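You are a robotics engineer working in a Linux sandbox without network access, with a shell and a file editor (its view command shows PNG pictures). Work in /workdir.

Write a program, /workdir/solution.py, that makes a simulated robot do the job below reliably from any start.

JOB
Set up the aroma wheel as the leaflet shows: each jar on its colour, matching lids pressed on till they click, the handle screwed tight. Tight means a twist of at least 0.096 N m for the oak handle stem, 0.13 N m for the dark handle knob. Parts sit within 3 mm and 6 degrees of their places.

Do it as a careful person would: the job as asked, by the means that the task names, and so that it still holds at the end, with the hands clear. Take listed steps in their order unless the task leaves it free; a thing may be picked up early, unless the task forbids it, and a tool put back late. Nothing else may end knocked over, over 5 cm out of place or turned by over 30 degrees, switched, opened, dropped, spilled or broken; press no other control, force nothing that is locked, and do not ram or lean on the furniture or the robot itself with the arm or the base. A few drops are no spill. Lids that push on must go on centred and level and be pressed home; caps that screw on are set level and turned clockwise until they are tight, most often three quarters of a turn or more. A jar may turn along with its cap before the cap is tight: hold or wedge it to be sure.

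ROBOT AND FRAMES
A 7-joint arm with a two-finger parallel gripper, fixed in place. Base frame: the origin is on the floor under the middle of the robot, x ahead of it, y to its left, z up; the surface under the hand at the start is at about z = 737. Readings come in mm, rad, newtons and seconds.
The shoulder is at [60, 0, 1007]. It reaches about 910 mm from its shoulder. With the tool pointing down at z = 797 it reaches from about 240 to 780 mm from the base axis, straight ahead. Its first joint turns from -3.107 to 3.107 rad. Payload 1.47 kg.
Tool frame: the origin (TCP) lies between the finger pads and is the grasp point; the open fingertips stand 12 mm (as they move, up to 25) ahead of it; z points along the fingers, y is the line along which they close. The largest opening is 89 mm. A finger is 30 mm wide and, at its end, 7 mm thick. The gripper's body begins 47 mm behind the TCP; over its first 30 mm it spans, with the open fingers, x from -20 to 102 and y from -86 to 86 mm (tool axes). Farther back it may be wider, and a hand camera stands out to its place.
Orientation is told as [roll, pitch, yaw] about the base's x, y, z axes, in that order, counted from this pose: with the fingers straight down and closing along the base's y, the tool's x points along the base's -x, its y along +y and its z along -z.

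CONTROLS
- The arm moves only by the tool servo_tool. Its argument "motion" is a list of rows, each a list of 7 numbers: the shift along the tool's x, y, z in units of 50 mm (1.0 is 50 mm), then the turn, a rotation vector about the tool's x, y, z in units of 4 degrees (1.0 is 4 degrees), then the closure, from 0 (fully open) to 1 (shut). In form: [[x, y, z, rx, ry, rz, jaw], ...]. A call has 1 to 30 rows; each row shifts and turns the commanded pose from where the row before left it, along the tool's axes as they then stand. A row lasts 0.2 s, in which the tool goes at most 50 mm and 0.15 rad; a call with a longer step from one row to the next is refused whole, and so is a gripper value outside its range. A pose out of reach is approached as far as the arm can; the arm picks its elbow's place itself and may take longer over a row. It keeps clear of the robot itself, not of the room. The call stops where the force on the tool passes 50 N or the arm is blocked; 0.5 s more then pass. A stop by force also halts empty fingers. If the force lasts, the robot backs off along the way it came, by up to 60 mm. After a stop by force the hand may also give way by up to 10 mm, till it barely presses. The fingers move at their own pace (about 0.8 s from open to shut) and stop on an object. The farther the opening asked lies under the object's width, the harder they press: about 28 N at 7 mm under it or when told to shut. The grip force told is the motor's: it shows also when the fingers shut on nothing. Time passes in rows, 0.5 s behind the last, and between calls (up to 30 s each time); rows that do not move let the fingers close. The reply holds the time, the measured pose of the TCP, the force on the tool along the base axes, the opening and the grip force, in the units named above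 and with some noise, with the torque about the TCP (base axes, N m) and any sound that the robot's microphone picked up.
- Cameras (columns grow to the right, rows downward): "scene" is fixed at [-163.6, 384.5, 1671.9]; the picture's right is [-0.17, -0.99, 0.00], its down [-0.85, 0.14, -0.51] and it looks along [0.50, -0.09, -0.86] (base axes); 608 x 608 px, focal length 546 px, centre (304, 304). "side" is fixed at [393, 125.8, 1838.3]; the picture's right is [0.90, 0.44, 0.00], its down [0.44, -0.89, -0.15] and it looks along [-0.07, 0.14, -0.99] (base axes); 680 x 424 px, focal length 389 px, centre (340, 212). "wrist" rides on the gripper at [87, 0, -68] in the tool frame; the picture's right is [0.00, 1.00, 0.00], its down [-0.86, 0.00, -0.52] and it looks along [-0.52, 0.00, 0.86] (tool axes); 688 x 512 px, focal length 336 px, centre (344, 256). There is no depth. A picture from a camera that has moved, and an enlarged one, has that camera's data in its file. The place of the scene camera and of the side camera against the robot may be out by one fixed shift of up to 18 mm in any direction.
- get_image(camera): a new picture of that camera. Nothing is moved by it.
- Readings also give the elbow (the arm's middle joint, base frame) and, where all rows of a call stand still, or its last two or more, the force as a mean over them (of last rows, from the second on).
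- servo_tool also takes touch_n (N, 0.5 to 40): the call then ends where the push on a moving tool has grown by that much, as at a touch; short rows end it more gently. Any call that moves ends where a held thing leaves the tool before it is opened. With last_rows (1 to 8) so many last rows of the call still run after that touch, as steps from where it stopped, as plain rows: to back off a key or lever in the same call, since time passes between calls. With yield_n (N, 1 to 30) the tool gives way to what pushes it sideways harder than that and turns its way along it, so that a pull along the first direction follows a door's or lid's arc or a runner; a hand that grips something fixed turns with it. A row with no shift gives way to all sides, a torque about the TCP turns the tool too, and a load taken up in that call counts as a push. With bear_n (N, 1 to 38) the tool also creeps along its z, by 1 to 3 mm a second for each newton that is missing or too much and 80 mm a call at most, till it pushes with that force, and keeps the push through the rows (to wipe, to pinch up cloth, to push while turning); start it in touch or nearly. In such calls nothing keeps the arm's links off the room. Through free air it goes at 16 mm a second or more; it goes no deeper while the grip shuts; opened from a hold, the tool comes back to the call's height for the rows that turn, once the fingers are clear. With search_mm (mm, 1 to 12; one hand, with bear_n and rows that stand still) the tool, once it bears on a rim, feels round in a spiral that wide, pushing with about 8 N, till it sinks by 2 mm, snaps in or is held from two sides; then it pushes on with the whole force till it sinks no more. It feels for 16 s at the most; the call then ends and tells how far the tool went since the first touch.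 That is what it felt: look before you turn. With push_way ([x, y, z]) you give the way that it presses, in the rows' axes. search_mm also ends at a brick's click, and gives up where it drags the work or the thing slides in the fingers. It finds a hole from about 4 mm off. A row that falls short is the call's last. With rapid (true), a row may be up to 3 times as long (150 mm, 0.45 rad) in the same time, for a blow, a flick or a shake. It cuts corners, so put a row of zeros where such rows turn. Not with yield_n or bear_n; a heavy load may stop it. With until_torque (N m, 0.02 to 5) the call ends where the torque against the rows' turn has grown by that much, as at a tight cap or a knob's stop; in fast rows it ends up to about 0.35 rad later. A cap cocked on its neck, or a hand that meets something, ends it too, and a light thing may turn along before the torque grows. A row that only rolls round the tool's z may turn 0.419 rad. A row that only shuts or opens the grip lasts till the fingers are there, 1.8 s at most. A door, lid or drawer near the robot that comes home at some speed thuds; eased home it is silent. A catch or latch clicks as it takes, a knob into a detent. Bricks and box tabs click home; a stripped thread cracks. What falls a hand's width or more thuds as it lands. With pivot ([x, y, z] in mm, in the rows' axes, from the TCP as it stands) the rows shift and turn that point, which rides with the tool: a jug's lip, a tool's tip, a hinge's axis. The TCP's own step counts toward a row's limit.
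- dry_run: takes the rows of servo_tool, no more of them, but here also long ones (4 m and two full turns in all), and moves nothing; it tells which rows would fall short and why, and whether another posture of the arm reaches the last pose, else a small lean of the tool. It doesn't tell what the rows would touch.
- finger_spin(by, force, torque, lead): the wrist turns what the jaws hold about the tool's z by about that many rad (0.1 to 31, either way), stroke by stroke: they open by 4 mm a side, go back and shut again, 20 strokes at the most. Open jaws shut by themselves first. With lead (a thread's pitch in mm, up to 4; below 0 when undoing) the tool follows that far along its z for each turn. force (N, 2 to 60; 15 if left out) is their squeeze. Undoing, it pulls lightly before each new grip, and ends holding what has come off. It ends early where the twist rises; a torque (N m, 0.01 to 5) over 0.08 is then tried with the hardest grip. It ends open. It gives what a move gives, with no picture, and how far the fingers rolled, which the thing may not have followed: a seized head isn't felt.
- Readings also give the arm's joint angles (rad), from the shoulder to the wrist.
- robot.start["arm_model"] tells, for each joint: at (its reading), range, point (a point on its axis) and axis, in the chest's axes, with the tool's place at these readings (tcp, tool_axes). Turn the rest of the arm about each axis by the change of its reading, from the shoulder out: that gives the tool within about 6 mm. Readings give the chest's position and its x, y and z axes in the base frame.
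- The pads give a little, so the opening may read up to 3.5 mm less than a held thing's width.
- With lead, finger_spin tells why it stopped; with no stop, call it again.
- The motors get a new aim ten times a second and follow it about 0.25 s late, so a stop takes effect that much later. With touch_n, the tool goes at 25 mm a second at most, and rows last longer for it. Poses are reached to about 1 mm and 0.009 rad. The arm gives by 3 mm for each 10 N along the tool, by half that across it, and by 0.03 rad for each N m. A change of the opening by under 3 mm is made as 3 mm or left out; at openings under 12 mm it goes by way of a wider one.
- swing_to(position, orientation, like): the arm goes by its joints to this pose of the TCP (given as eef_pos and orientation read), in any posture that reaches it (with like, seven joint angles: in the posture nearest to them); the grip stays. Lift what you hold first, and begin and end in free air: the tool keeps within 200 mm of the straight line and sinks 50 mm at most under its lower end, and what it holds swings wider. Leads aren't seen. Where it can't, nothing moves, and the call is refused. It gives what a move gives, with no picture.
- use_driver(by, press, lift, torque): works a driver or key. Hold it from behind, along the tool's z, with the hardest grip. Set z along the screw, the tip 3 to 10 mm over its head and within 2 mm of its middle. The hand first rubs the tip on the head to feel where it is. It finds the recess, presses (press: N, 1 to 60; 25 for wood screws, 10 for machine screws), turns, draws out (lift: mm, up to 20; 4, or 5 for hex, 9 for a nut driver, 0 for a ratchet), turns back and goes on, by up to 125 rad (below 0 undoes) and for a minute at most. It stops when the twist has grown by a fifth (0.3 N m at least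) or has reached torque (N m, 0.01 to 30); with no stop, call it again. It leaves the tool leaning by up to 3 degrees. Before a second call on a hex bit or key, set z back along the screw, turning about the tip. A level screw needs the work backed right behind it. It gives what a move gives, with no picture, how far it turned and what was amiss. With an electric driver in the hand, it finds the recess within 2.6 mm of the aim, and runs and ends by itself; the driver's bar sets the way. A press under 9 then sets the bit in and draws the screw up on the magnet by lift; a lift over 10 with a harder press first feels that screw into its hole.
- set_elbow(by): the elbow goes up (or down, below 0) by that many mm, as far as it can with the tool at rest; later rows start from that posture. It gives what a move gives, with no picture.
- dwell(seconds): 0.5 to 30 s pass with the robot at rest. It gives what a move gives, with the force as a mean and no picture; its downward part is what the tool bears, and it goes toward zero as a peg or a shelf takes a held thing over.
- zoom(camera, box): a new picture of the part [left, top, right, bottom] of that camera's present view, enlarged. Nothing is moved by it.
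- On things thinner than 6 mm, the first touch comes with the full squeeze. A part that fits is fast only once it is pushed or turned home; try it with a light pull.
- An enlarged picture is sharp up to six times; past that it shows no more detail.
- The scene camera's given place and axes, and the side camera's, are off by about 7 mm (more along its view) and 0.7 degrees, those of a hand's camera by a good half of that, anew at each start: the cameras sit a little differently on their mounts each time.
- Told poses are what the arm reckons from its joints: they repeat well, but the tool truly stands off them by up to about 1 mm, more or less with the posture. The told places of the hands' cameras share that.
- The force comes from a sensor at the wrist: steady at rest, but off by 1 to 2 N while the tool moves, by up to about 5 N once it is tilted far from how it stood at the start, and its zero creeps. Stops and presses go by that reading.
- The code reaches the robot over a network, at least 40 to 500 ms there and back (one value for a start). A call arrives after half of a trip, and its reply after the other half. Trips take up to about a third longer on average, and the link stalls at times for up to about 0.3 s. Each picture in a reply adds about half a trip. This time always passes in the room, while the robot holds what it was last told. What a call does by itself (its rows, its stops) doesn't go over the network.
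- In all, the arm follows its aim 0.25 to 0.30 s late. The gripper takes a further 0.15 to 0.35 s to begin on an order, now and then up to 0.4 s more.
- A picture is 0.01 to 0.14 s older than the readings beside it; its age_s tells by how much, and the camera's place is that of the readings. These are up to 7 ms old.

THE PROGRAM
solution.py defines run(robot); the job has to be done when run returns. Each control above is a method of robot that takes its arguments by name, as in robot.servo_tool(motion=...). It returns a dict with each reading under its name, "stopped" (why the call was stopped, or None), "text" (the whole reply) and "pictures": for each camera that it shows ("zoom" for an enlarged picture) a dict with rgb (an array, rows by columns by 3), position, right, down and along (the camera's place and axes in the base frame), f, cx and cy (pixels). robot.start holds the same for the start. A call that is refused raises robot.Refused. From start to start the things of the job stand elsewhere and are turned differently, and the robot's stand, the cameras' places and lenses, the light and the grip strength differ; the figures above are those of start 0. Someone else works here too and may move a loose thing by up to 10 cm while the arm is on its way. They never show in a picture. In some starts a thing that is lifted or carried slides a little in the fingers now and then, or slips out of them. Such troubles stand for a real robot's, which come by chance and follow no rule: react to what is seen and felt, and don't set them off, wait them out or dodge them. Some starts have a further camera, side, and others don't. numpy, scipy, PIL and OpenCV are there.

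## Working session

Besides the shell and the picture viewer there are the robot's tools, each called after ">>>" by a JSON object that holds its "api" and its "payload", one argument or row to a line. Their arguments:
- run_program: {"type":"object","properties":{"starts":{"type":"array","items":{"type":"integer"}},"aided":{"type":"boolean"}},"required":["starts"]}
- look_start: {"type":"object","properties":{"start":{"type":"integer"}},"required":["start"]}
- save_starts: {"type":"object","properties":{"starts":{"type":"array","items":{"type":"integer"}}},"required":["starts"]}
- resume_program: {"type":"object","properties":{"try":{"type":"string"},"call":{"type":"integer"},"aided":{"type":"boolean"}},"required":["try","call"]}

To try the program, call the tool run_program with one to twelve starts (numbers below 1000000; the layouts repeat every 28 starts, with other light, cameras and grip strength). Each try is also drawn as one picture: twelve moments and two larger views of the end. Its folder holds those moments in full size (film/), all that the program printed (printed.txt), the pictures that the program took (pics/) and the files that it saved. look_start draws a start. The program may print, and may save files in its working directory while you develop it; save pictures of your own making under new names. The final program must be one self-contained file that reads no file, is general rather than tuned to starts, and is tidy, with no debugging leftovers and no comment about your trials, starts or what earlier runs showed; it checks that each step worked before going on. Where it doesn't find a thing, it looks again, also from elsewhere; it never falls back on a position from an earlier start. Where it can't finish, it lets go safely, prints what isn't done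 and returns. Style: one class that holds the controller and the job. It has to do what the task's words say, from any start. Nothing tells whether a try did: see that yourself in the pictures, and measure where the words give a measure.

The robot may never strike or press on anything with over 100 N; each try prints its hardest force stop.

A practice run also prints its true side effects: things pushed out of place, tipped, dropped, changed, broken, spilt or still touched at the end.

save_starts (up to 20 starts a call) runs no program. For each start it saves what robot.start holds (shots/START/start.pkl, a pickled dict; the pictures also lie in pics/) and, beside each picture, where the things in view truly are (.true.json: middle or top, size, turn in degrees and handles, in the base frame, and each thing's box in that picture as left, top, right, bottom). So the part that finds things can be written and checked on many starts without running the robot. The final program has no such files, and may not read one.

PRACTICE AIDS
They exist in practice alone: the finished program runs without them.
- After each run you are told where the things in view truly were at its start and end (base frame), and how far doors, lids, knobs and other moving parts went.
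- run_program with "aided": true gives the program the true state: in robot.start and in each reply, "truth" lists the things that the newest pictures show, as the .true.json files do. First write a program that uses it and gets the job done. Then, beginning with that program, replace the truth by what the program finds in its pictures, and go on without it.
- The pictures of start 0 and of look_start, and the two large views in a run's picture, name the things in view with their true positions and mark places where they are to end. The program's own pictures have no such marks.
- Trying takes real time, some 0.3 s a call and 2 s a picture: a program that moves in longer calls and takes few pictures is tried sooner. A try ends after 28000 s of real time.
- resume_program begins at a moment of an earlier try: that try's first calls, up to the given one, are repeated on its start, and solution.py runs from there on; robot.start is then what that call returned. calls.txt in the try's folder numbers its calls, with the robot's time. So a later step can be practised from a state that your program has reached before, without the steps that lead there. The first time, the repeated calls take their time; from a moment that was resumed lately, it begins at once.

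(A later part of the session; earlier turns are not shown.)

>>> {"api": "run_program", "payload": {
  "starts": [212,214,215,217,218,219,222,224,231,234,239,255],
  "aided": false
}}

```text
start 212: the program ran to its end; ended at 1253 s after 522 calls; force stops 0; side effects: none; picture: runs/033_start212/film.png
truly, at the start (base frame, mm): aroma wheel middle [474.0, 408.0, 762.0], turned 132.0 degrees; lemon aroma jar middle [255.0, 452.0, 768.0], turned 129.0 degrees; apple aroma jar middle [364.0, 577.0, 768.0], turned 45.0 degrees; peach aroma jar middle [174.0, 496.0, 768.0], turned -139.0 degrees; rose aroma jar middle [198.0, 686.0, 768.0], turned 129.0 degrees; cherry aroma jar middle [325.0, 530.0, 768.0], turned 1.0 degrees; plum aroma jar middle [242.0, 604.0, 768.0], turned -71.0 degrees; violet aroma jar middle [286.0, 342.0, 768.0], turned 55.0 degrees; vanilla aroma jar middle [326.0, 675.0, 768.0], turned 175.0 degrees; brass collar middle [577.0, 179.0, 748.0], turned 31.0 degrees; yellow jar lid middle [752.0, 272.0, 751.0], turned 89.0 degrees; green jar lid middle [622.0, 20.0, 751.0], turned 27.0 degrees; orange jar lid middle [695.0, 189.0, 751.0], turned 12.0 degrees; pink jar lid middle [717.0, 78.0, 751.0], turned 25.0 degrees; red jar lid middle [472.0, 122.0, 751.0], turned 39.0 degrees; purple jar lid middle [557.0, 46.0, 751.0], turned -155.0 degrees
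truly, at the end (base frame, mm): aroma wheel middle [474.0, 408.0, 762.0], turned 132.0 degrees; lemon aroma jar middle [504.0, 473.0, 787.0], turned 128.0 degrees; apple aroma jar middle [450.0, 476.0, 787.0], turned 92.0 degrees; peach aroma jar middle [409.0, 439.0, 787.0], turned -62.0 degrees; rose aroma jar middle [407.0, 384.0, 787.0], turned -110.0 degrees; cherry aroma jar middle [443.0, 342.0, 787.0], turned -176.0 degrees; plum aroma jar middle [499.0, 340.0, 787.0], turned 146.0 degrees; violet aroma jar middle [539.0, 377.0, 787.0], turned -25.0 degrees; vanilla aroma jar middle [541.0, 432.0, 787.0], turned 127.0 degrees; brass collar middle [474.0, 408.0, 846.0], turned 49.0 degrees; yellow jar lid middle [504.0, 473.0, 812.0], turned 133.0 degrees; green jar lid middle [450.0, 476.0, 812.0], turned 135.0 degrees; orange jar lid middle [409.0, 439.0, 812.0], turned 150.0 degrees; pink jar lid middle [407.0, 384.0, 812.0], turned -142.0 degrees; red jar lid middle [442.0, 342.0, 812.0], turned -91.0 degrees; purple jar lid middle [499.0, 340.0, 812.0], turned 130.0 degrees
The aroma wheel is set up.

start 214: the program ran to its end; ended at 1332 s after 523 calls; force stops 0; side effects: none; picture: runs/033_start214/film.png
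truly, at the start (base frame, mm): aroma wheel middle [333.0, 377.0, 749.0], turned -49.0 degrees; lemon aroma jar middle [60.0, 469.0, 756.0], turned -116.0 degrees; apple aroma jar middle [86.0, 401.0, 756.0], turned -39.0 degrees; peach aroma jar middle [-36.0, 657.0, 756.0], turned -86.0 degrees; rose aroma jar middle [151.0, 437.0, 756.0], turned -153.0 degrees; cherry aroma jar middle [182.0, 704.0, 756.0], turned -29.0 degrees; plum aroma jar middle [156.0, 549.0, 756.0], turned -50.0 degrees; violet aroma jar middle [139.0, 809.0, 756.0], turned 37.0 degrees; vanilla aroma jar middle [280.0, 566.0, 756.0], turned -42.0 degrees; brass collar middle [560.0, 300.0, 735.0], turned -95.0 degrees; yellow jar lid middle [498.0, -12.0, 739.0], turned -150.0 degrees; green jar lid middle [485.0, 492.0, 739.0], turned 96.0 degrees; orange jar lid middle [501.0, 87.0, 739.0], turned -179.0 degrees; pink jar lid middle [641.0, 346.0, 739.0], turned 87.0 degrees; red jar lid middle [387.0, 187.0, 739.0], turned 84.0 degrees; purple jar lid middle [566.0, 401.0, 739.0], turned 155.0 degrees
truly, at the end (base frame, mm): aroma wheel middle [333.0, 377.0, 749.0], turned -49.0 degrees; lemon aroma jar middle [300.0, 312.0, 775.0], turned 51.0 degrees; apple aroma jar middle [356.0, 308.0, 775.0], turned 164.0 degrees; peach aroma jar middle [398.0, 345.0, 775.0], turned 149.0 degrees; rose aroma jar middle [401.0, 398.0, 775.0], turned 146.0 degrees; cherry aroma jar middle [365.0, 442.0, 775.0], turned -47.0 degrees; plum aroma jar middle [311.0, 445.0, 775.0], turned -22.0 degrees; violet aroma jar middle [269.0, 409.0, 775.0], turned 89.0 degrees; vanilla aroma jar middle [265.0, 354.0, 775.0], turned 88.0 degrees; brass collar middle [333.0, 377.0, 833.0], turned -81.0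 degrees; yellow jar lid middle [300.0, 312.0, 800.0], turned 110.0 degrees; green jar lid middle [356.0, 308.0, 800.0], turned -52.0 degrees; orange jar lid middle [398.0, 345.0, 800.0], turned 144.0 degrees; pink jar lid middle [401.0, 398.0, 800.0], turned 91.0 degrees; red jar lid middle [365.0, 442.0, 800.0], turned 117.0 degrees; purple jar lid middle [311.0, 445.0, 800.0], turned -119.0 degrees
The aroma wheel is set up.

start 215: the program ran to its end; ended at 1219 s after 556 calls; force stops 0; side effects: none; picture: runs/033_start215/film.png
truly, at the start (base frame, mm): aroma wheel middle [397.0, 360.0, 762.0], turned -47.0 degrees; lemon aroma jar middle [432.0, 578.0, 768.0], turned -76.0 degrees; apple aroma jar middle [165.0, 505.0, 768.0], turned -11.0 degrees; peach aroma jar middle [252.0, 726.0, 768.0], turned 73.0 degrees; rose aroma jar middle [531.0, 493.0, 768.0], turned -85.0 degrees; cherry aroma jar middle [205.0, 420.0, 768.0], turned -42.0 degrees; plum aroma jar middle [221.0, 672.0, 768.0], turned -68.0 degrees; violet aroma jar middle [144.0, 448.0, 768.0], turned -47.0 degrees; vanilla aroma jar middle [19.0, 581.0, 768.0], turned 109.0 degrees; brass collar middle [561.0, 219.0, 748.0], turned 171.0 degrees; yellow jar lid middle [719.0, 305.0, 751.0], turned 33.0 degrees; green jar lid middle [689.0, 58.0, 751.0], turned -27.0 degrees; orange jar lid middle [484.0, 134.0, 751.0], turned -38.0 degrees; pink jar lid middle [528.0, 84.0, 751.0], turned 78.0 degrees; red jar lid middle [568.0, 32.0, 751.0], turned 18.0 degrees; purple jar lid middle [665.0, 409.0, 751.0], turned -7.0 degrees
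truly, at the end (base frame, mm): aroma wheel middle [397.0, 360.0, 762.0], turned -47.0 degrees; lemon aroma jar middle [366.0, 294.0, 787.0], turned 118.0 degrees; apple aroma jar middle [422.0, 293.0, 787.0], turned -159.0 degrees; peach aroma jar middle [462.0, 330.0, 787.0], turned -27.0 degrees; rose aroma jar middle [465.0, 386.0, 787.0], turned -112.0 degrees; cherry aroma jar middle [427.0, 425.0, 787.0], turned -49.0 degrees; plum aroma jar middle [372.0, 428.0, 787.0], turned -35.0 degrees; violet aroma jar middle [332.0, 391.0, 787.0], turned 29.0 degrees; vanilla aroma jar middle [329.0, 335.0, 787.0], turned -146.0 degrees; brass collar middle [397.0, 361.0, 846.0], turned -174.0 degrees; yellow jar lid middle [366.0, 294.0, 812.0], turned -103.0 degrees; green jar lid middle [422.0, 293.0, 812.0], turned -101.0 degrees; orange jar lid middle [462.0, 330.0, 812.0], turned -80.0 degrees; pink jar lid middle [465.0, 386.0, 812.0], turned 88.0 degrees; red jar lid middle [427.0, 425.0, 812.0], turned 79.0 degrees; purple jar lid middle [372.0, 428.0, 812.0], turned 68.0 degrees
The aroma wheel is set up.

start 217: the program ran to its end; ended at 1714 s after 832 calls; force stops 0; side effects: none; picture: runs/033_start217/film.png
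truly, at the start (base frame, mm): aroma wheel middle [417.0, 399.0, 758.0], turned 132.0 degrees; lemon aroma jar middle [364.0, 709.0, 764.0], turned 162.0 degrees; apple aroma jar middle [206.0, 710.0, 764.0], turned -171.0 degrees; peach aroma jar middle [122.0, 537.0, 764.0], turned 157.0 degrees; rose aroma jar middle [312.0, 571.0, 764.0], turned 81.0 degrees; cherry aroma jar middle [283.0, 302.0, 764.0], turned -173.0 degrees; plum aroma jar middle [602.0, 478.0, 764.0], turned -39.0 degrees; violet aroma jar middle [401.0, 626.0, 764.0], turned 124.0 degrees; vanilla aroma jar middle [530.0, 549.0, 764.0], turned -41.0 degrees; brass collar middle [627.0, -36.0, 744.0], turned 54.0 degrees; yellow jar lid middle [586.0, 82.0, 747.0], turned -34.0 degrees; green jar lid middle [547.0, 292.0, 747.0], turned 36.0 degrees; orange jar lid middle [585.0, 194.0, 747.0], turned 146.0 degrees; pink jar lid middle [379.0, 209.0, 747.0], turned -45.0 degrees; red jar lid middle [817.0, 152.0, 747.0], turned 98.0 degrees; purple jar lid middle [751.0, 122.0, 747.0], turned -25.0 degrees
truly, at the end (base frame, mm): aroma wheel middle [417.0, 399.0, 758.0], turned 132.0 degrees; lemon aroma jar middle [448.0, 464.0, 783.0], turned -101.0 degrees; apple aroma jar middle [393.0, 467.0, 783.0], turned -140.0 degrees; peach aroma jar middle [352.0, 430.0, 783.0], turned -131.0 degrees; rose aroma jar middle [349.0, 374.0, 783.0], turned -150.0 degrees; cherry aroma jar middle [386.0, 334.0, 783.0], turned 25.0 degrees; plum aroma jar middle [442.0, 332.0, 783.0], turned 45.0 degrees; violet aroma jar middle [483.0, 369.0, 783.0], turned 38.0 degrees; vanilla aroma jar middle [485.0, 423.0, 783.0], turned -76.0 degrees; brass collar middle [418.0, 400.0, 842.0], turned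 99.0 degrees; yellow jar lid middle [448.0, 464.0, 808.0], turned 21.0 degrees; green jar lid middle [393.0, 467.0, 808.0], turned 101.0 degrees; orange jar lid middle [352.0, 430.0, 808.0], turned -79.0 degrees; pink jar lid middle [349.0, 374.0, 808.0], turned 121.0 degrees; red jar lid middle [386.0, 334.0, 808.0], turned -26.0 degrees; purple jar lid middle [442.0, 332.0, 808.0], turned -155.0 degrees
Trying again: stopped in row 25: the held thing left the tool; the commanded pose is now the measured one
Trying again: stopped in row 6: the held thing left the tool; the commanded pose is now the measured one
Trying again: stopped in row 5: the held thing left the tool; the commanded pose is now the measured one
Trying again: the fingers missed the white lid
Trying again: stopped in row 7: the held thing left the tool; the commanded pose is now the measured one
Trying again: stopped in row 15: the held thing left the tool; the commanded pose is now the measured one
Trying again: stopped in row 12: the held thing left the tool; the commanded pose is now the measured one
The aroma wheel is set up.

start 218: the program ran to its end; ended at 1199 s after 594 calls; force stops 0; side effects: none; picture: runs/033_start218/film.png
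truly, at the start (base frame, mm): aroma wheel middle [399.0, 421.0, 749.0], turned -37.0 degrees; lemon aroma jar middle [25.0, 563.0, 756.0], turned -153.0 degrees; apple aroma jar middle [162.0, 562.0, 756.0], turned 116.0 degrees; peach aroma jar middle [179.0, 380.0, 756.0], turned 55.0 degrees; rose aroma jar middle [289.0, 625.0, 756.0], turned 130.0 degrees; cherry aroma jar middle [185.0, 777.0, 756.0], turned -148.0 degrees; plum aroma jar middle [230.0, 314.0, 756.0], turned 16.0 degrees; violet aroma jar middle [235.0, 588.0, 756.0], turned 54.0 degrees; vanilla aroma jar middle [185.0, 495.0, 756.0], turned -13.0 degrees; brass collar middle [657.0, 366.0, 735.0], turned -60.0 degrees; yellow jar lid middle [539.0, 332.0, 739.0], turned 27.0 degrees; green jar lid middle [664.0, 79.0, 739.0], turned -100.0 degrees; orange jar lid middle [599.0, 246.0, 739.0], turned -49.0 degrees; pink jar lid middle [728.0, 423.0, 739.0], turned 102.0 degrees; red jar lid middle [406.0, 196.0, 739.0], turned 24.0 degrees; purple jar lid middle [649.0, 471.0, 739.0], turned -89.0 degrees
truly, at the end (base frame, mm): aroma wheel middle [399.0, 421.0, 749.0], turned -37.0 degrees; lemon aroma jar middle [380.0, 351.0, 775.0], turned 11.0 degrees; apple aroma jar middle [435.0, 359.0, 775.0], turned -22.0 degrees; peach aroma jar middle [469.0, 403.0, 775.0], turned -143.0 degrees; rose aroma jar middle [461.0, 457.0, 775.0], turned 90.0 degrees; cherry aroma jar middle [417.0, 491.0, 775.0], turned -135.0 degrees; plum aroma jar middle [362.0, 484.0, 775.0], turned 76.0 degrees; violet aroma jar middle [329.0, 440.0, 775.0], turned 146.0 degrees; vanilla aroma jar middle [337.0, 385.0, 775.0], turned 121.0 degrees; brass collar middle [399.0, 422.0, 833.0], turned -47.0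 degrees; yellow jar lid middle [380.0, 351.0, 800.0], turned -104.0 degrees; green jar lid middle [435.0, 359.0, 800.0], turned -167.0 degrees; orange jar lid middle [469.0, 403.0, 800.0], turned -88.0 degrees; pink jar lid middle [461.0, 457.0, 800.0], turned 109.0 degrees; red jar lid middle [417.0, 491.0, 800.0], turned 70.0 degrees; purple jar lid middle [362.0, 484.0, 800.0], turned -7.0 degrees
Trying again: stopped in row 5: the held thing left the tool; the commanded pose is now the measured one
Trying again: stopped in row 14: the held thing left the tool; the commanded pose is now the measured one
The aroma wheel is set up.

start 219: the program ran to its end; ended at 1165 s after 569 calls; force stops 0; side effects: none; picture: runs/033_start219/film.png
truly, at the start (base frame, mm): aroma wheel middle [497.0, 340.0, 762.0], turned -42.0 degrees; lemon aroma jar middle [353.0, 547.0, 768.0], turned 85.0 degrees; apple aroma jar middle [381.0, 463.0, 768.0], turned 168.0 degrees; peach aroma jar middle [420.0, 519.0, 768.0], turned 124.0 degrees; rose aroma jar middle [429.0, 151.0, 768.0], turned 167.0 degrees; cherry aroma jar middle [275.0, 517.0, 768.0], turned 30.0 degrees; plum aroma jar middle [208.0, 479.0, 768.0], turned 42.0 degrees; violet aroma jar middle [378.0, 223.0, 768.0], turned 21.0 degrees; vanilla aroma jar middle [228.0, 396.0, 768.0], turned -35.0 degrees; brass collar middle [676.0, 134.0, 748.0], turned 42.0 degrees; yellow jar lid middle [617.0, 186.0, 751.0], turned 142.0 degrees; green jar lid middle [694.0, 262.0, 751.0], turned -125.0 degrees; orange jar lid middle [767.0, 272.0, 751.0], turned 141.0 degrees; pink jar lid middle [643.0, 15.0, 751.0], turned -7.0 degrees; red jar lid middle [566.0, 148.0, 751.0],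 turned 38.0 degrees; purple jar lid middle [847.0, 236.0, 751.0], turned 10.0 degrees
truly, at the end (base frame, mm): aroma wheel middle [497.0, 340.0, 762.0], turned -42.0 degrees; lemon aroma jar middle [472.0, 272.0, 787.0], turned -86.0 degrees; apple aroma jar middle [528.0, 275.0, 787.0], turned 47.0 degrees; peach aroma jar middle [565.0, 315.0, 787.0], turned 49.0 degrees; rose aroma jar middle [563.0, 371.0, 787.0], turned 170.0 degrees; cherry aroma jar middle [521.0, 407.0, 787.0], turned 33.0 degrees; plum aroma jar middle [466.0, 406.0, 787.0], turned 85.0 degrees; violet aroma jar middle [430.0, 365.0, 787.0], turned 145.0 degrees; vanilla aroma jar middle [431.0, 309.0, 787.0], turned 94.0 degrees; brass collar middle [498.0, 340.0, 846.0], turned 64.0 degrees; yellow jar lid middle [472.0, 272.0, 813.0], turned 13.0 degrees; green jar lid middle [528.0, 275.0, 813.0], turned 148.0 degrees; orange jar lid middle [565.0, 315.0, 813.0], turned 100.0 degrees; pink jar lid middle [563.0, 371.0, 813.0], turned 17.0 degrees; red jar lid middle [521.0, 407.0, 813.0], turned 92.0 degrees; purple jar lid middle [466.0, 406.0, 813.0], turned 127.0 degrees
The aroma wheel is set up.

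start 222: the program ran to its end; ended at 1160 s after 507 calls; force stops 0; side effects: none; picture: runs/033_start222/film.png
truly, at the start (base frame, mm): aroma wheel middle [436.0, 342.0, 753.0], turned -43.0 degrees; lemon aroma jar middle [397.0, 575.0, 760.0], turned 17.0 degrees; apple aroma jar middle [120.0, 611.0, 760.0], turned 101.0 degrees; peach aroma jar middle [92.0, 512.0, 760.0], turned 146.0 degrees; rose aroma jar middle [205.0, 507.0, 760.0], turned 17.0 degrees; cherry aroma jar middle [177.0, 652.0, 760.0], turned -124.0 degrees; plum aroma jar middle [307.0, 444.0, 760.0], turned 30.0 degrees; violet aroma jar middle [301.0, 514.0, 760.0], turned -128.0 degrees; vanilla aroma jar middle [214.0, 309.0, 760.0], turned 152.0 degrees; brass collar middle [403.0, 125.0, 739.0], turned -2.0 degrees; yellow jar lid middle [733.0, -23.0, 743.0], turned 158.0 degrees; green jar lid middle [551.0, 173.0, 743.0], turned -62.0 degrees; orange jar lid middle [293.0, 229.0, 743.0], turned 129.0 degrees; pink jar lid middle [668.0, 232.0, 743.0], turned -163.0 degrees; red jar lid middle [557.0, 449.0, 743.0], turned -134.0 degrees; purple jar lid middle [675.0, 79.0, 743.0], turned 150.0 degrees
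truly, at the end (base frame, mm): aroma wheel middle [435.0, 342.0, 753.0], turned -43.0 degrees; lemon aroma jar middle [409.0, 275.0, 779.0], turned -152.0 degrees; apple aroma jar middle [465.0, 276.0, 779.0], turned -46.0 degrees; peach aroma jar middle [503.0, 317.0, 779.0], turned 39.0 degrees; rose aroma jar middle [500.0, 371.0, 779.0], turned -33.0 degrees; cherry aroma jar middle [461.0, 410.0, 779.0], turned -135.0 degrees; plum aroma jar middle [407.0, 408.0, 779.0], turned 82.0 degrees; violet aroma jar middle [369.0, 368.0, 779.0], turned -33.0 degrees; vanilla aroma jar middle [370.0, 313.0, 779.0], turned -71.0 degrees; brass collar middle [436.0, 342.0, 837.0], turned 15.0 degrees; yellow jar lid middle [409.0, 275.0, 804.0], turned 50.0 degrees; green jar lid middle [465.0, 276.0, 804.0], turned -147.0 degrees; orange jar lid middle [503.0, 317.0, 804.0], turned 61.0 degrees; pink jar lid middle [500.0, 371.0, 804.0], turned -160.0 degrees; red jar lid middle [461.0, 410.0, 804.0], turned -151.0 degrees; purple jar lid middle [407.0, 408.0, 804.0], turned -103.0 degrees
The aroma wheel is set up.

start 224: the program ran to its end; ended at 1201 s after 534 calls; force stops 0; side effects: none; picture: runs/033_start224/film.png
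truly, at the start (base frame, mm): aroma wheel middle [431.0, 365.0, 767.0], turned 135.0 degrees; lemon aroma jar middle [181.0, 499.0, 773.0], turned -86.0 degrees; apple aroma jar middle [224.0, 301.0, 773.0], turned 18.0 degrees; peach aroma jar middle [297.0, 646.0, 773.0], turned -41.0 degrees; rose aroma jar middle [247.0, 403.0, 773.0], turned -154.0 degrees; cherry aroma jar middle [373.0, 639.0, 773.0], turned -143.0 degrees; plum aroma jar middle [110.0, 470.0, 773.0], turned -163.0 degrees; violet aroma jar middle [229.0, 594.0, 773.0], turned -106.0 degrees; vanilla aroma jar middle [131.0, 403.0, 773.0], turned -17.0 degrees; brass collar middle [607.0, 64.0, 753.0], turned 146.0 degrees; yellow jar lid middle [555.0, 224.0, 756.0], turned 142.0 degrees; green jar lid middle [366.0, 181.0, 756.0], turned 69.0 degrees; orange jar lid middle [509.0, 85.0, 756.0], turned -52.0 degrees; pink jar lid middle [552.0, 128.0, 756.0], turned 112.0 degrees; red jar lid middle [693.0, 305.0, 756.0], turned 51.0 degrees; purple jar lid middle [764.0, 284.0, 756.0], turned 114.0 degrees
truly, at the end (base frame, mm): aroma wheel middle [431.0, 365.0, 767.0], turned 135.0 degrees; lemon aroma jar middle [458.0, 431.0, 792.0], turned -95.0 degrees; apple aroma jar middle [404.0, 432.0, 792.0], turned 68.0 degrees; peach aroma jar middle [365.0, 394.0, 792.0], turned 47.0 degrees; rose aroma jar middle [364.0, 339.0, 792.0], turned -18.0 degrees; cherry aroma jar middle [403.0, 299.0, 792.0], turned 39.0 degrees; plum aroma jar middle [459.0, 299.0, 792.0], turned 46.0 degrees; violet aroma jar middle [497.0, 338.0, 792.0], turned 158.0 degrees; vanilla aroma jar middle [497.0, 392.0, 792.0], turned -75.0 degrees; brass collar middle [432.0, 366.0, 851.0], turned 171.0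 degrees; yellow jar lid middle [458.0, 431.0, 817.0], turned -175.0 degrees; green jar lid middle [404.0, 432.0, 817.0], turned 151.0 degrees; orange jar lid middle [365.0, 394.0, 817.0], turned 95.0 degrees; pink jar lid middle [364.0, 339.0, 817.0], turned -60.0 degrees; red jar lid middle [403.0, 299.0, 817.0], turned -87.0 degrees; purple jar lid middle [459.0, 299.0, 817.0], turned 24.0 degrees
The aroma wheel is set up.

start 231: the program ran to its end; ended at 1307 s after 614 calls; force stops 0; side effects: none; picture: runs/033_start231/film.png
truly, at the start (base frame, mm): aroma wheel middle [524.0, 86.0, 749.0], turned -84.0 degrees; lemon aroma jar middle [569.0, 247.0, 756.0], turned 24.0 degrees; apple aroma jar middle [605.0, 389.0, 756.0], turned -51.0 degrees; peach aroma jar middle [343.0, 68.0, 756.0], turned 170.0 degrees; rose aroma jar middle [386.0, 362.0, 756.0], turned -31.0 degrees; cherry aroma jar middle [391.0, 254.0, 756.0], turned -54.0 degrees; plum aroma jar middle [628.0, 307.0, 756.0], turned 46.0 degrees; violet aroma jar middle [538.0, 433.0, 756.0], turned 174.0 degrees; vanilla aroma jar middle [334.0, 422.0, 756.0], turned 151.0 degrees; brass collar middle [527.0, -186.0, 735.0], turned 31.0 degrees; yellow jar lid middle [453.0, -267.0, 739.0], turned 15.0 degrees; green jar lid middle [607.0, -145.0, 739.0], turned -116.0 degrees; orange jar lid middle [636.0, -325.0, 739.0], turned -34.0 degrees; pink jar lid middle [623.0, -241.0, 739.0], turned 126.0 degrees; red jar lid middle [369.0, -93.0, 739.0], turned -87.0 degrees; purple jar lid middle [412.0, -198.0, 739.0], turned 172.0 degrees
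truly, at the end (base frame, mm): aroma wheel middle [524.0, 86.0, 749.0], turned -84.0 degrees; lemon aroma jar middle [461.0, 52.0, 775.0], turned -149.0 degrees; apple aroma jar middle [504.0, 17.0, 775.0], turned 167.0 degrees; peach aroma jar middle [558.0, 23.0, 775.0], turned 95.0 degrees; rose aroma jar middle [592.0, 65.0, 775.0], turned -97.0 degrees; cherry aroma jar middle [587.0, 120.0, 775.0], turned -50.0 degrees; plum aroma jar middle [545.0, 155.0, 775.0], turned 90.0 degrees; violet aroma jar middle [491.0, 150.0, 775.0], turned -110.0 degrees; vanilla aroma jar middle [456.0, 107.0, 775.0], turned -102.0 degrees; brass collar middle [524.0, 85.0, 834.0], turned 30.0 degrees; yellow jar lid middle [461.0, 52.0, 800.0], turned -8.0 degrees; green jar lid middle [504.0, 17.0, 800.0], turned 151.0 degrees; orange jar lid middle [558.0, 23.0, 800.0], turned -66.0 degrees; pink jar lid middle [592.0, 65.0, 800.0], turned 133.0 degrees; red jar lid middle [587.0, 120.0, 800.0], turned -42.0 degrees; purple jar lid middle [545.0, 155.0, 800.0], turned -92.0 degrees
Trying again: stopped in row 16: the held thing left the tool; the commanded pose is now the measured one
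The aroma wheel is set up.

start 234: the program ran to its end; ended at 1116 s after 534 calls; force stops 0; side effects: none; picture: runs/033_start234/film.png
truly, at the start (base frame, mm): aroma wheel middle [610.0, 231.0, 757.0], turned -93.0 degrees; lemon aroma jar middle [634.0, 413.0, 764.0], turned -168.0 degrees; apple aroma jar middle [357.0, 395.0, 764.0], turned 75.0 degrees; peach aroma jar middle [516.0, 587.0, 764.0], turned 39.0 degrees; rose aroma jar middle [439.0, 347.0, 764.0], turned -60.0 degrees; cherry aroma jar middle [427.0, 527.0, 764.0], turned -31.0 degrees; plum aroma jar middle [681.0, 486.0, 764.0], turned 174.0 degrees; violet aroma jar middle [379.0, 160.0, 764.0], turned 63.0 degrees; vanilla aroma jar middle [386.0, 279.0, 764.0], turned -34.0 degrees; brass collar middle [755.0, -123.0, 743.0], turned 80.0 degrees; yellow jar lid middle [466.0, 44.0, 747.0], turned 83.0 degrees; green jar lid middle [583.0, -47.0, 747.0], turned -125.0 degrees; orange jar lid middle [399.0, 59.0, 747.0], turned -180.0 degrees; pink jar lid middle [747.0, 65.0, 747.0], turned -164.0 degrees; red jar lid middle [546.0, -114.0, 747.0], turned -108.0 degrees; purple jar lid middle [646.0, 63.0, 747.0], turned 109.0 degrees
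truly, at the end (base frame, mm): aroma wheel middle [610.0, 231.0, 757.0], turned -93.0 degrees; lemon aroma jar middle [542.0, 208.0, 783.0], turned -26.0 degrees; apple aroma jar middle [579.0, 167.0, 783.0], turned -93.0 degrees; peach aroma jar middle [634.0, 163.0, 783.0], turned -84.0 degrees; rose aroma jar middle [675.0, 200.0, 783.0], turned -128.0 degrees; cherry aroma jar middle [677.0, 255.0, 783.0], turned -67.0 degrees; plum aroma jar middle [642.0, 296.0, 783.0], turned -161.0 degrees; violet aroma jar middle [587.0, 299.0, 783.0], turned 146.0 degrees; vanilla aroma jar middle [545.0, 263.0, 783.0], turned 80.0 degrees; brass collar middle [611.0, 232.0, 841.0], turned 114.0 degrees; yellow jar lid middle [542.0, 208.0, 808.0], turned -105.0 degrees; green jar lid middle [579.0, 167.0, 808.0], turned 125.0 degrees; orange jar lid middle [634.0, 163.0, 808.0], turned 100.0 degrees; pink jar lid middle [675.0, 200.0, 808.0], turned 113.0 degrees; red jar lid middle [677.0, 255.0, 808.0], turned -77.0 degrees; purple jar lid middle [642.0, 296.0, 808.0], turned 150.0 degrees
The aroma wheel is set up.

start 239: the program ran to its end; ended at 1057 s after 534 calls; force stops 0; side effects: none; picture: runs/033_start239/film.png
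truly, at the start (base frame, mm): aroma wheel middle [486.0, 265.0, 761.0], turned -47.0 degrees; lemon aroma jar middle [296.0, 401.0, 767.0], turned -103.0 degrees; apple aroma jar middle [290.0, 236.0, 767.0], turned 164.0 degrees; peach aroma jar middle [161.0, 407.0, 767.0], turned 17.0 degrees; rose aroma jar middle [459.0, 446.0, 767.0], turned 39.0 degrees; cherry aroma jar middle [265.0, 302.0, 767.0], turned 138.0 degrees; plum aroma jar middle [392.0, 645.0, 767.0], turned -124.0 degrees; violet aroma jar middle [191.0, 344.0, 767.0], turned 52.0 degrees; vanilla aroma jar middle [286.0, 476.0, 767.0], turned -104.0 degrees; brass collar middle [681.0, 212.0, 747.0], turned -74.0 degrees; yellow jar lid middle [632.0, 16.0, 750.0], turned 50.0 degrees; green jar lid middle [674.0, 83.0, 750.0], turned -163.0 degrees; orange jar lid middle [856.0, 229.0, 750.0], turned -39.0 degrees; pink jar lid middle [511.0, 74.0, 750.0], turned 93.0 degrees; red jar lid middle [797.0, 181.0, 750.0], turned -105.0 degrees; purple jar lid middle [575.0, -24.0, 750.0], turned -16.0 degrees
truly, at the end (base frame, mm): aroma wheel middle [486.0, 265.0, 761.0], turned -47.0 degrees; lemon aroma jar middle [456.0, 200.0, 786.0], turned 78.0 degrees; apple aroma jar middle [511.0, 198.0, 786.0], turned 48.0 degrees; peach aroma jar middle [552.0, 235.0, 786.0], turned -83.0 degrees; rose aroma jar middle [553.0, 290.0, 786.0], turned 11.0 degrees; cherry aroma jar middle [516.0, 330.0, 786.0], turned 146.0 degrees; plum aroma jar middle [462.0, 333.0, 786.0], turned -78.0 degrees; violet aroma jar middle [421.0, 296.0, 786.0], turned 137.0 degrees; vanilla aroma jar middle [419.0, 241.0, 786.0], turned 18.0 degrees; brass collar middle [486.0, 266.0, 845.0], turned -66.0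 degrees; yellow jar lid middle [456.0, 200.0, 811.0], turned -67.0 degrees; green jar lid middle [511.0, 198.0, 811.0], turned 121.0 degrees; orange jar lid middle [552.0, 235.0, 811.0], turned -79.0 degrees; pink jar lid middle [553.0, 290.0, 811.0], turned 103.0 degrees; red jar lid middle [516.0, 330.0, 811.0], turned -54.0 degrees; purple jar lid middle [462.0, 333.0, 811.0], turned 95.0 degrees
The aroma wheel is set up.

start 255: the program ran to its end; ended at 1209 s after 608 calls; force stops 0; side effects: none; picture: runs/033_start255/film.png
truly, at the start (base frame, mm): aroma wheel middle [377.0, 416.0, 752.0], turned -36.0 degrees; lemon aroma jar middle [206.0, 478.0, 759.0], turned 59.0 degrees; apple aroma jar middle [171.0, 570.0, 759.0], turned -91.0 degrees; peach aroma jar middle [43.0, 425.0, 759.0], turned 176.0 degrees; rose aroma jar middle [269.0, 281.0, 759.0], turned -66.0 degrees; cherry aroma jar middle [168.0, 355.0, 759.0], turned -22.0 degrees; plum aroma jar middle [264.0, 559.0, 759.0], turned -119.0 degrees; violet aroma jar middle [198.0, 671.0, 759.0], turned 80.0 degrees; vanilla aroma jar middle [59.0, 635.0, 759.0], turned 28.0 degrees; brass collar middle [527.0, 308.0, 738.0], turned -81.0 degrees; yellow jar lid middle [641.0, 152.0, 742.0], turned -60.0 degrees; green jar lid middle [770.0, 245.0, 742.0], turned 32.0 degrees; orange jar lid middle [467.0, 238.0, 742.0], turned 14.0 degrees; pink jar lid middle [631.0, 358.0, 742.0], turned -108.0 degrees; red jar lid middle [488.0, 124.0, 742.0], turned 115.0 degrees; purple jar lid middle [413.0, 193.0, 742.0], turned 18.0 degrees
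truly, at the end (base frame, mm): aroma wheel middle [377.0, 416.0, 752.0], turned -36.0 degrees; lemon aroma jar middle [359.0, 345.0, 778.0], turned -117.0 degrees; apple aroma jar middle [415.0, 354.0, 778.0], turned 131.0 degrees; peach aroma jar middle [447.0, 399.0, 778.0], turned 68.0 degrees; rose aroma jar middle [438.0, 453.0, 778.0], turned -88.0 degrees; cherry aroma jar middle [394.0, 485.0, 778.0], turned -19.0 degrees; plum aroma jar middle [340.0, 477.0, 778.0], turned -68.0 degrees; violet aroma jar middle [307.0, 433.0, 778.0], turned 168.0 degrees; vanilla aroma jar middle [316.0, 379.0, 778.0], turned 125.0 degrees; brass collar middle [377.0, 416.0, 836.0], turned -60.0 degrees; yellow jar lid middle [359.0, 345.0, 803.0], turned -178.0 degrees; green jar lid middle [415.0, 354.0, 803.0], turned -47.0 degrees; orange jar lid middle [447.0, 399.0, 803.0], turned -30.0 degrees; pink jar lid middle [438.0, 453.0, 803.0], turned -109.0 degrees; red jar lid middle [394.0, 485.0, 803.0], turned 175.0 degrees; purple jar lid middle [340.0, 477.0, 803.0], turned 112.0 degrees
Trying again: the fingers missed the brass collar
Trying again: stopped in row 6: the held thing left the tool; the commanded pose is now the measured one
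The aroma wheel is set up.
```

```bash
cd /workdir; cmp solution.py runs/033_start255/solution.py && echo same; rm -f /tmp/m.png /tmp/m2.png; python3 dev/endsheet.py 033; grep -c finger_spin runs/033_start*/calls.txt; ls -la /tmp/m*.png; cat dev/endsheet.py
```

```text
same
runs/033_start212/calls.txt:7
runs/033_start214/calls.txt:7
runs/033_start215/calls.txt:7
runs/033_start217/calls.txt:7
runs/033_start218/calls.txt:7
runs/033_start219/calls.txt:7
runs/033_start222/calls.txt:7
runs/033_start224/calls.txt:7
runs/033_start231/calls.txt:7
runs/033_start234/calls.txt:7
runs/033_start239/calls.txt:7
runs/033_start255/calls.txt:7
-rw-r--r-- 1 agent agent 3821630 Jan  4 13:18 /tmp/m.png
-rw-r--r-- 1 agent agent 2315290 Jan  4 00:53 /tmp/m1.png
-rw-r--r-- 1 agent agent 1600915 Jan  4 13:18 /tmp/m2.png
import sys,glob,os
from PIL import Image,ImageDraw
runs=sorted(glob.glob(f'runs/{sys.argv[1]}_start*'),key=lambda r:int(r.split('start')[1]))
W,H=400,300
sheet=Image.new('RGB',(W*4,H*6))
for i,r in enumerate(runs):
    a=Image.open(sorted(glob.glob(r+'/pics/*_wrist.png'))[-1]).convert('RGB').crop((94,130,594,505)).resize((W,H),Image.LANCZOS)
    b=Image.open(r+'/film.png').convert('RGB').crop((691,600,1229,1000)).resize((W,H),Image.LANCZOS)
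    x,y=(i%2)*2*W,(i//2)*H
    sheet.paste(a,(x,y)); sheet.paste(b,(x+W,y))
    ImageDraw.Draw(sheet).text((x+4,y+4),os.path.basename(r),fill='white')
sheet.save('/tmp/m.png')
sheet=Image.new('RGB',(W*4,W*3))
import numpy as np
for i,r in enumerate(runs):
    im=Image.open(sorted(glob.glob(r+'/film/*.png'))[-1]).convert('RGB')
    hsv=np.asarray(im.convert('HSV')).astype(float)
    from scipy.ndimage import uniform_filter
    m=uniform_filter(((hsv[...,1]>150)&(hsv[...,2]>40)).astype(float),60)
    cy,cx=np.unravel_index(m.argmax(),m.shape)
    sheet.paste(im.crop((cx-75,cy-80,cx+75,cy+70)).resize((W,W),Image.LANCZOS),((i%4)*W,(i//4)*W))
    ImageDraw.Draw(sheet).text(((i%4)*W+4,(i//4)*W+4),os.path.basename(r),fill='white')
sheet.save('/tmp/m2.png')
```

```bash
cd /workdir; for d in runs/033_start*; do echo "== $d"; cat $d/printed.txt | tail -15; done; wc solution.py
```

```text
== runs/033_start212
The aroma wheel is set up.
== runs/033_start214
The aroma wheel is set up.
== runs/033_start215
The aroma wheel is set up.
== runs/033_start217
Trying again: stopped in row 25: the held thing left the tool; the commanded pose is now the measured one
Trying again: stopped in row 6: the held thing left the tool; the commanded pose is now the measured one
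Trying again: stopped in row 5: the held thing left the tool; the commanded pose is now the measured one
Trying again: the fingers missed the white lid
Trying again: stopped in row 7: the held thing left the tool; the commanded pose is now the measured one
Trying again: stopped in row 15: the held thing left the tool; the commanded pose is now the measured one
Trying again: stopped in row 12: the held thing left the tool; the commanded pose is now the measured one
The aroma wheel is set up.
== runs/033_start218
Trying again: stopped in row 5: the held thing left the tool; the commanded pose is now the measured one
Trying again: stopped in row 14: the held thing left the tool; the commanded pose is now the measured one
The aroma wheel is set up.
== runs/033_start219
The aroma wheel is set up.
== runs/033_start222
The aroma wheel is set up.
== runs/033_start224
The aroma wheel is set up.
== runs/033_start231
Trying again: stopped in row 16: the held thing left the tool; the commanded pose is now the measured one
The aroma wheel is set up.
== runs/033_start234
The aroma wheel is set up.
== runs/033_start239
The aroma wheel is set up.
== runs/033_start255
Trying again: the fingers missed the brass collar
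Trying again: stopped in row 6: the held thing left the tool; the commanded pose is now the measured one
The aroma wheel is set up.
 1629 10489 90076 solution.py
```

View /tmp/m2.png

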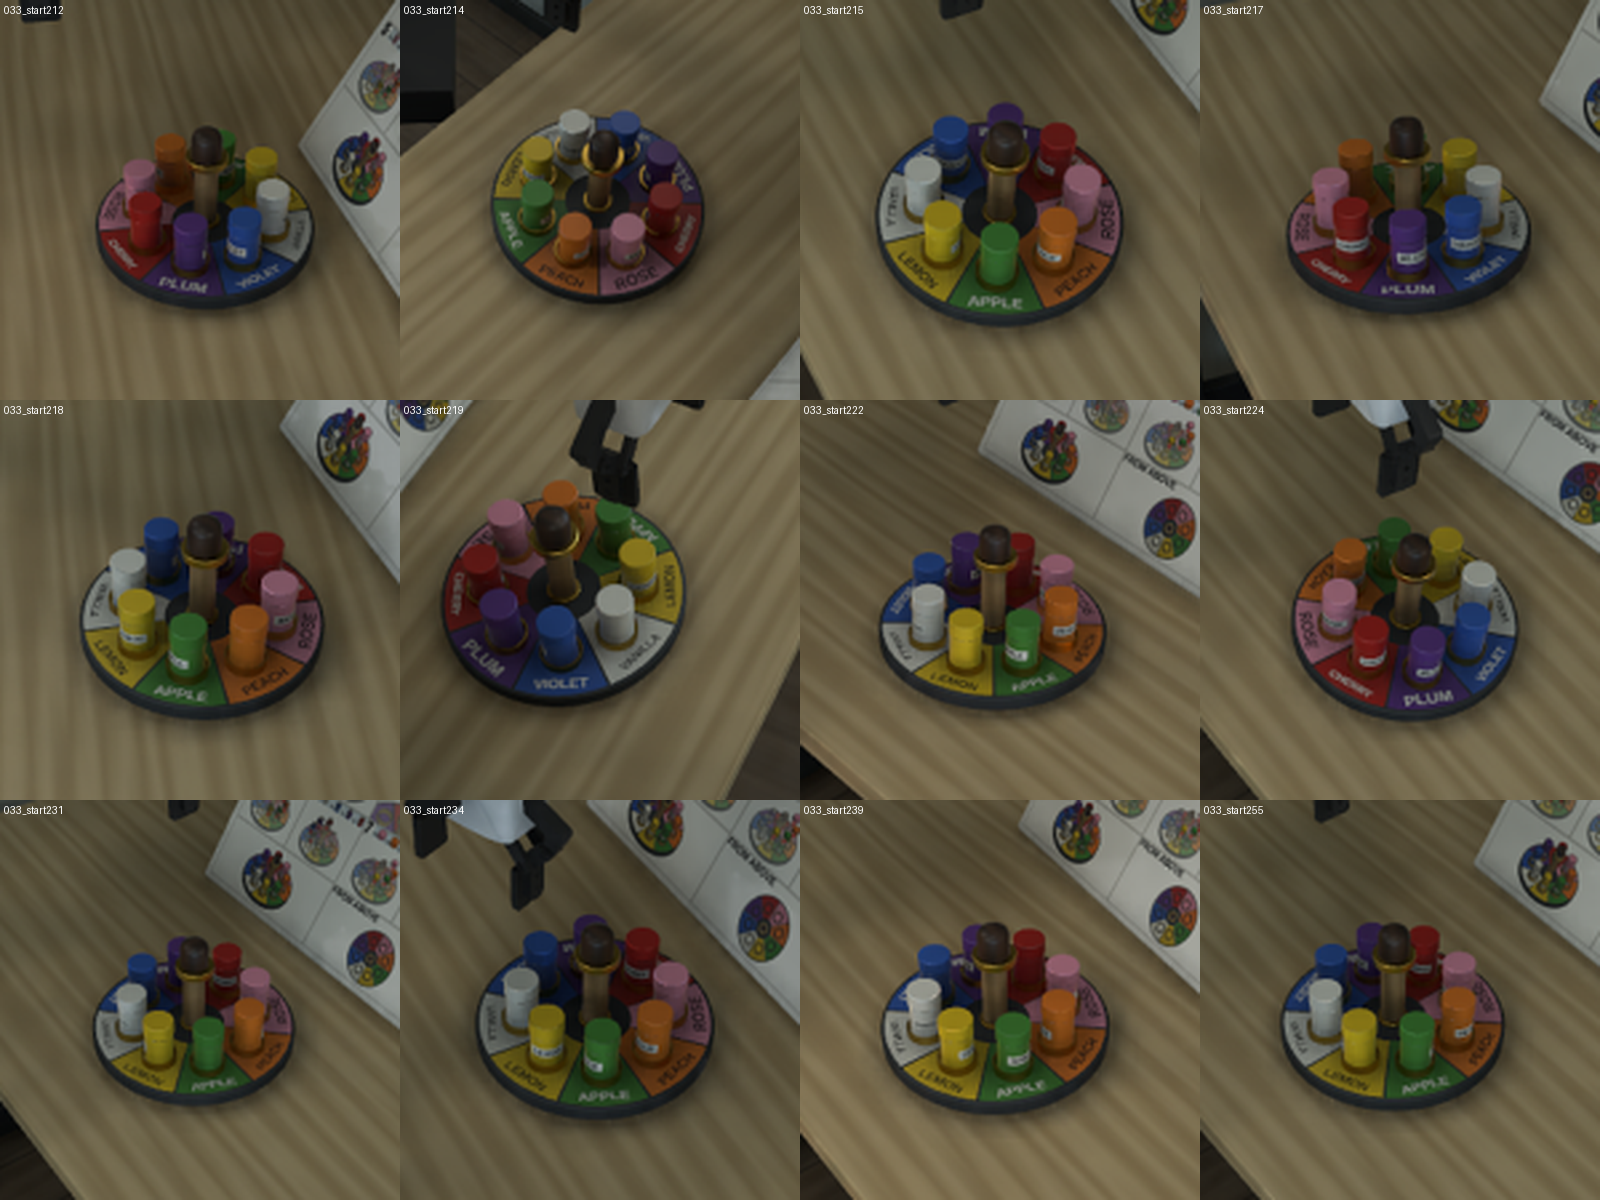

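View /tmp/m.png

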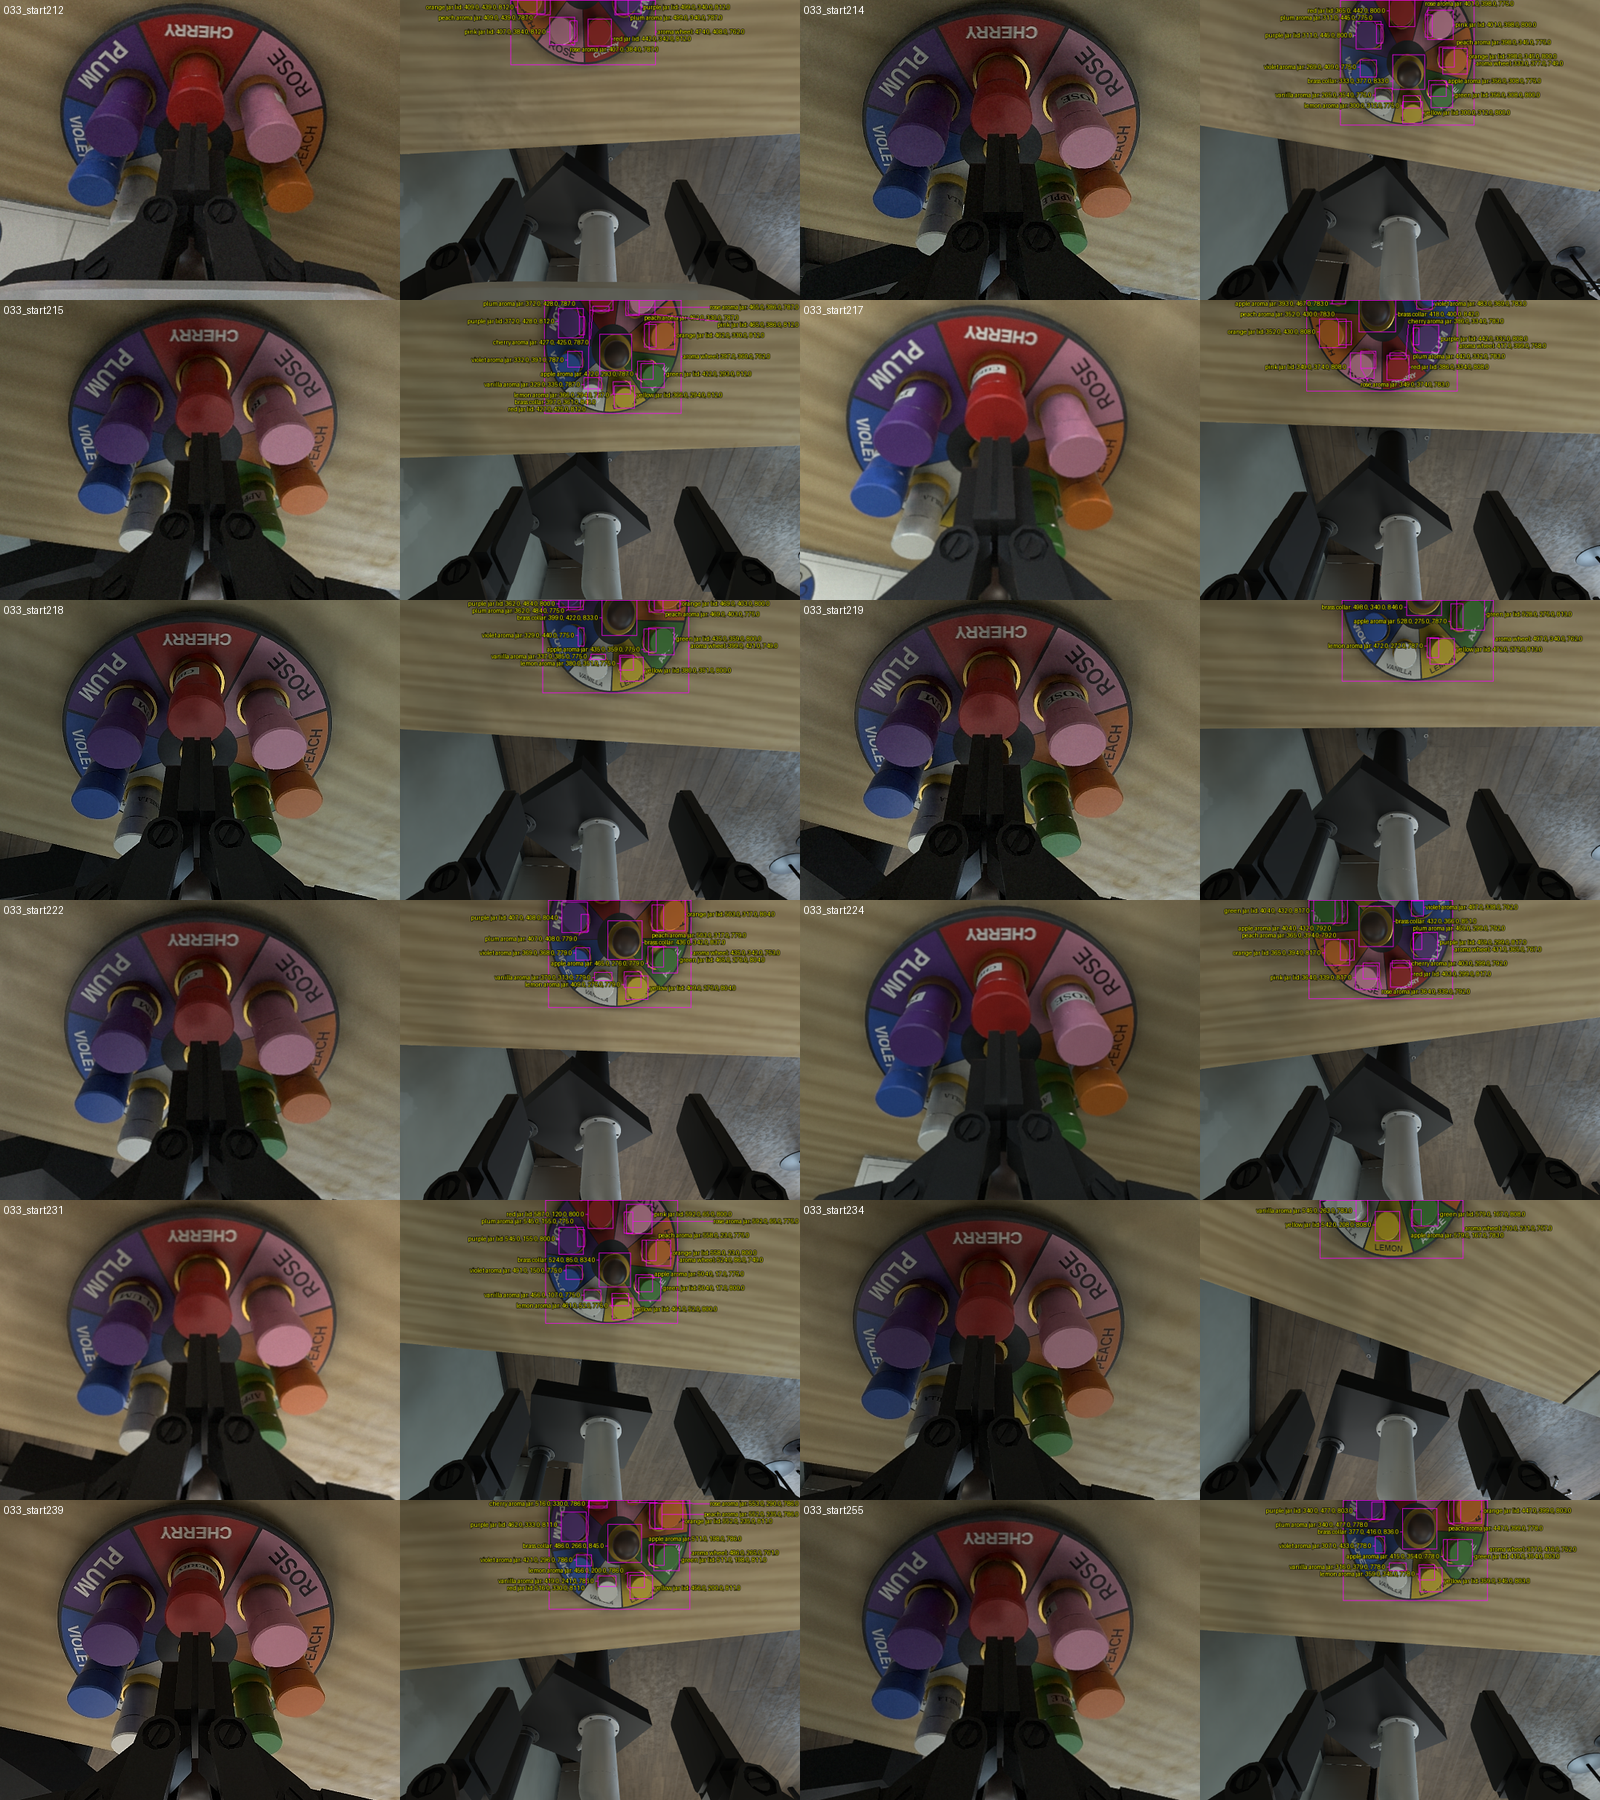

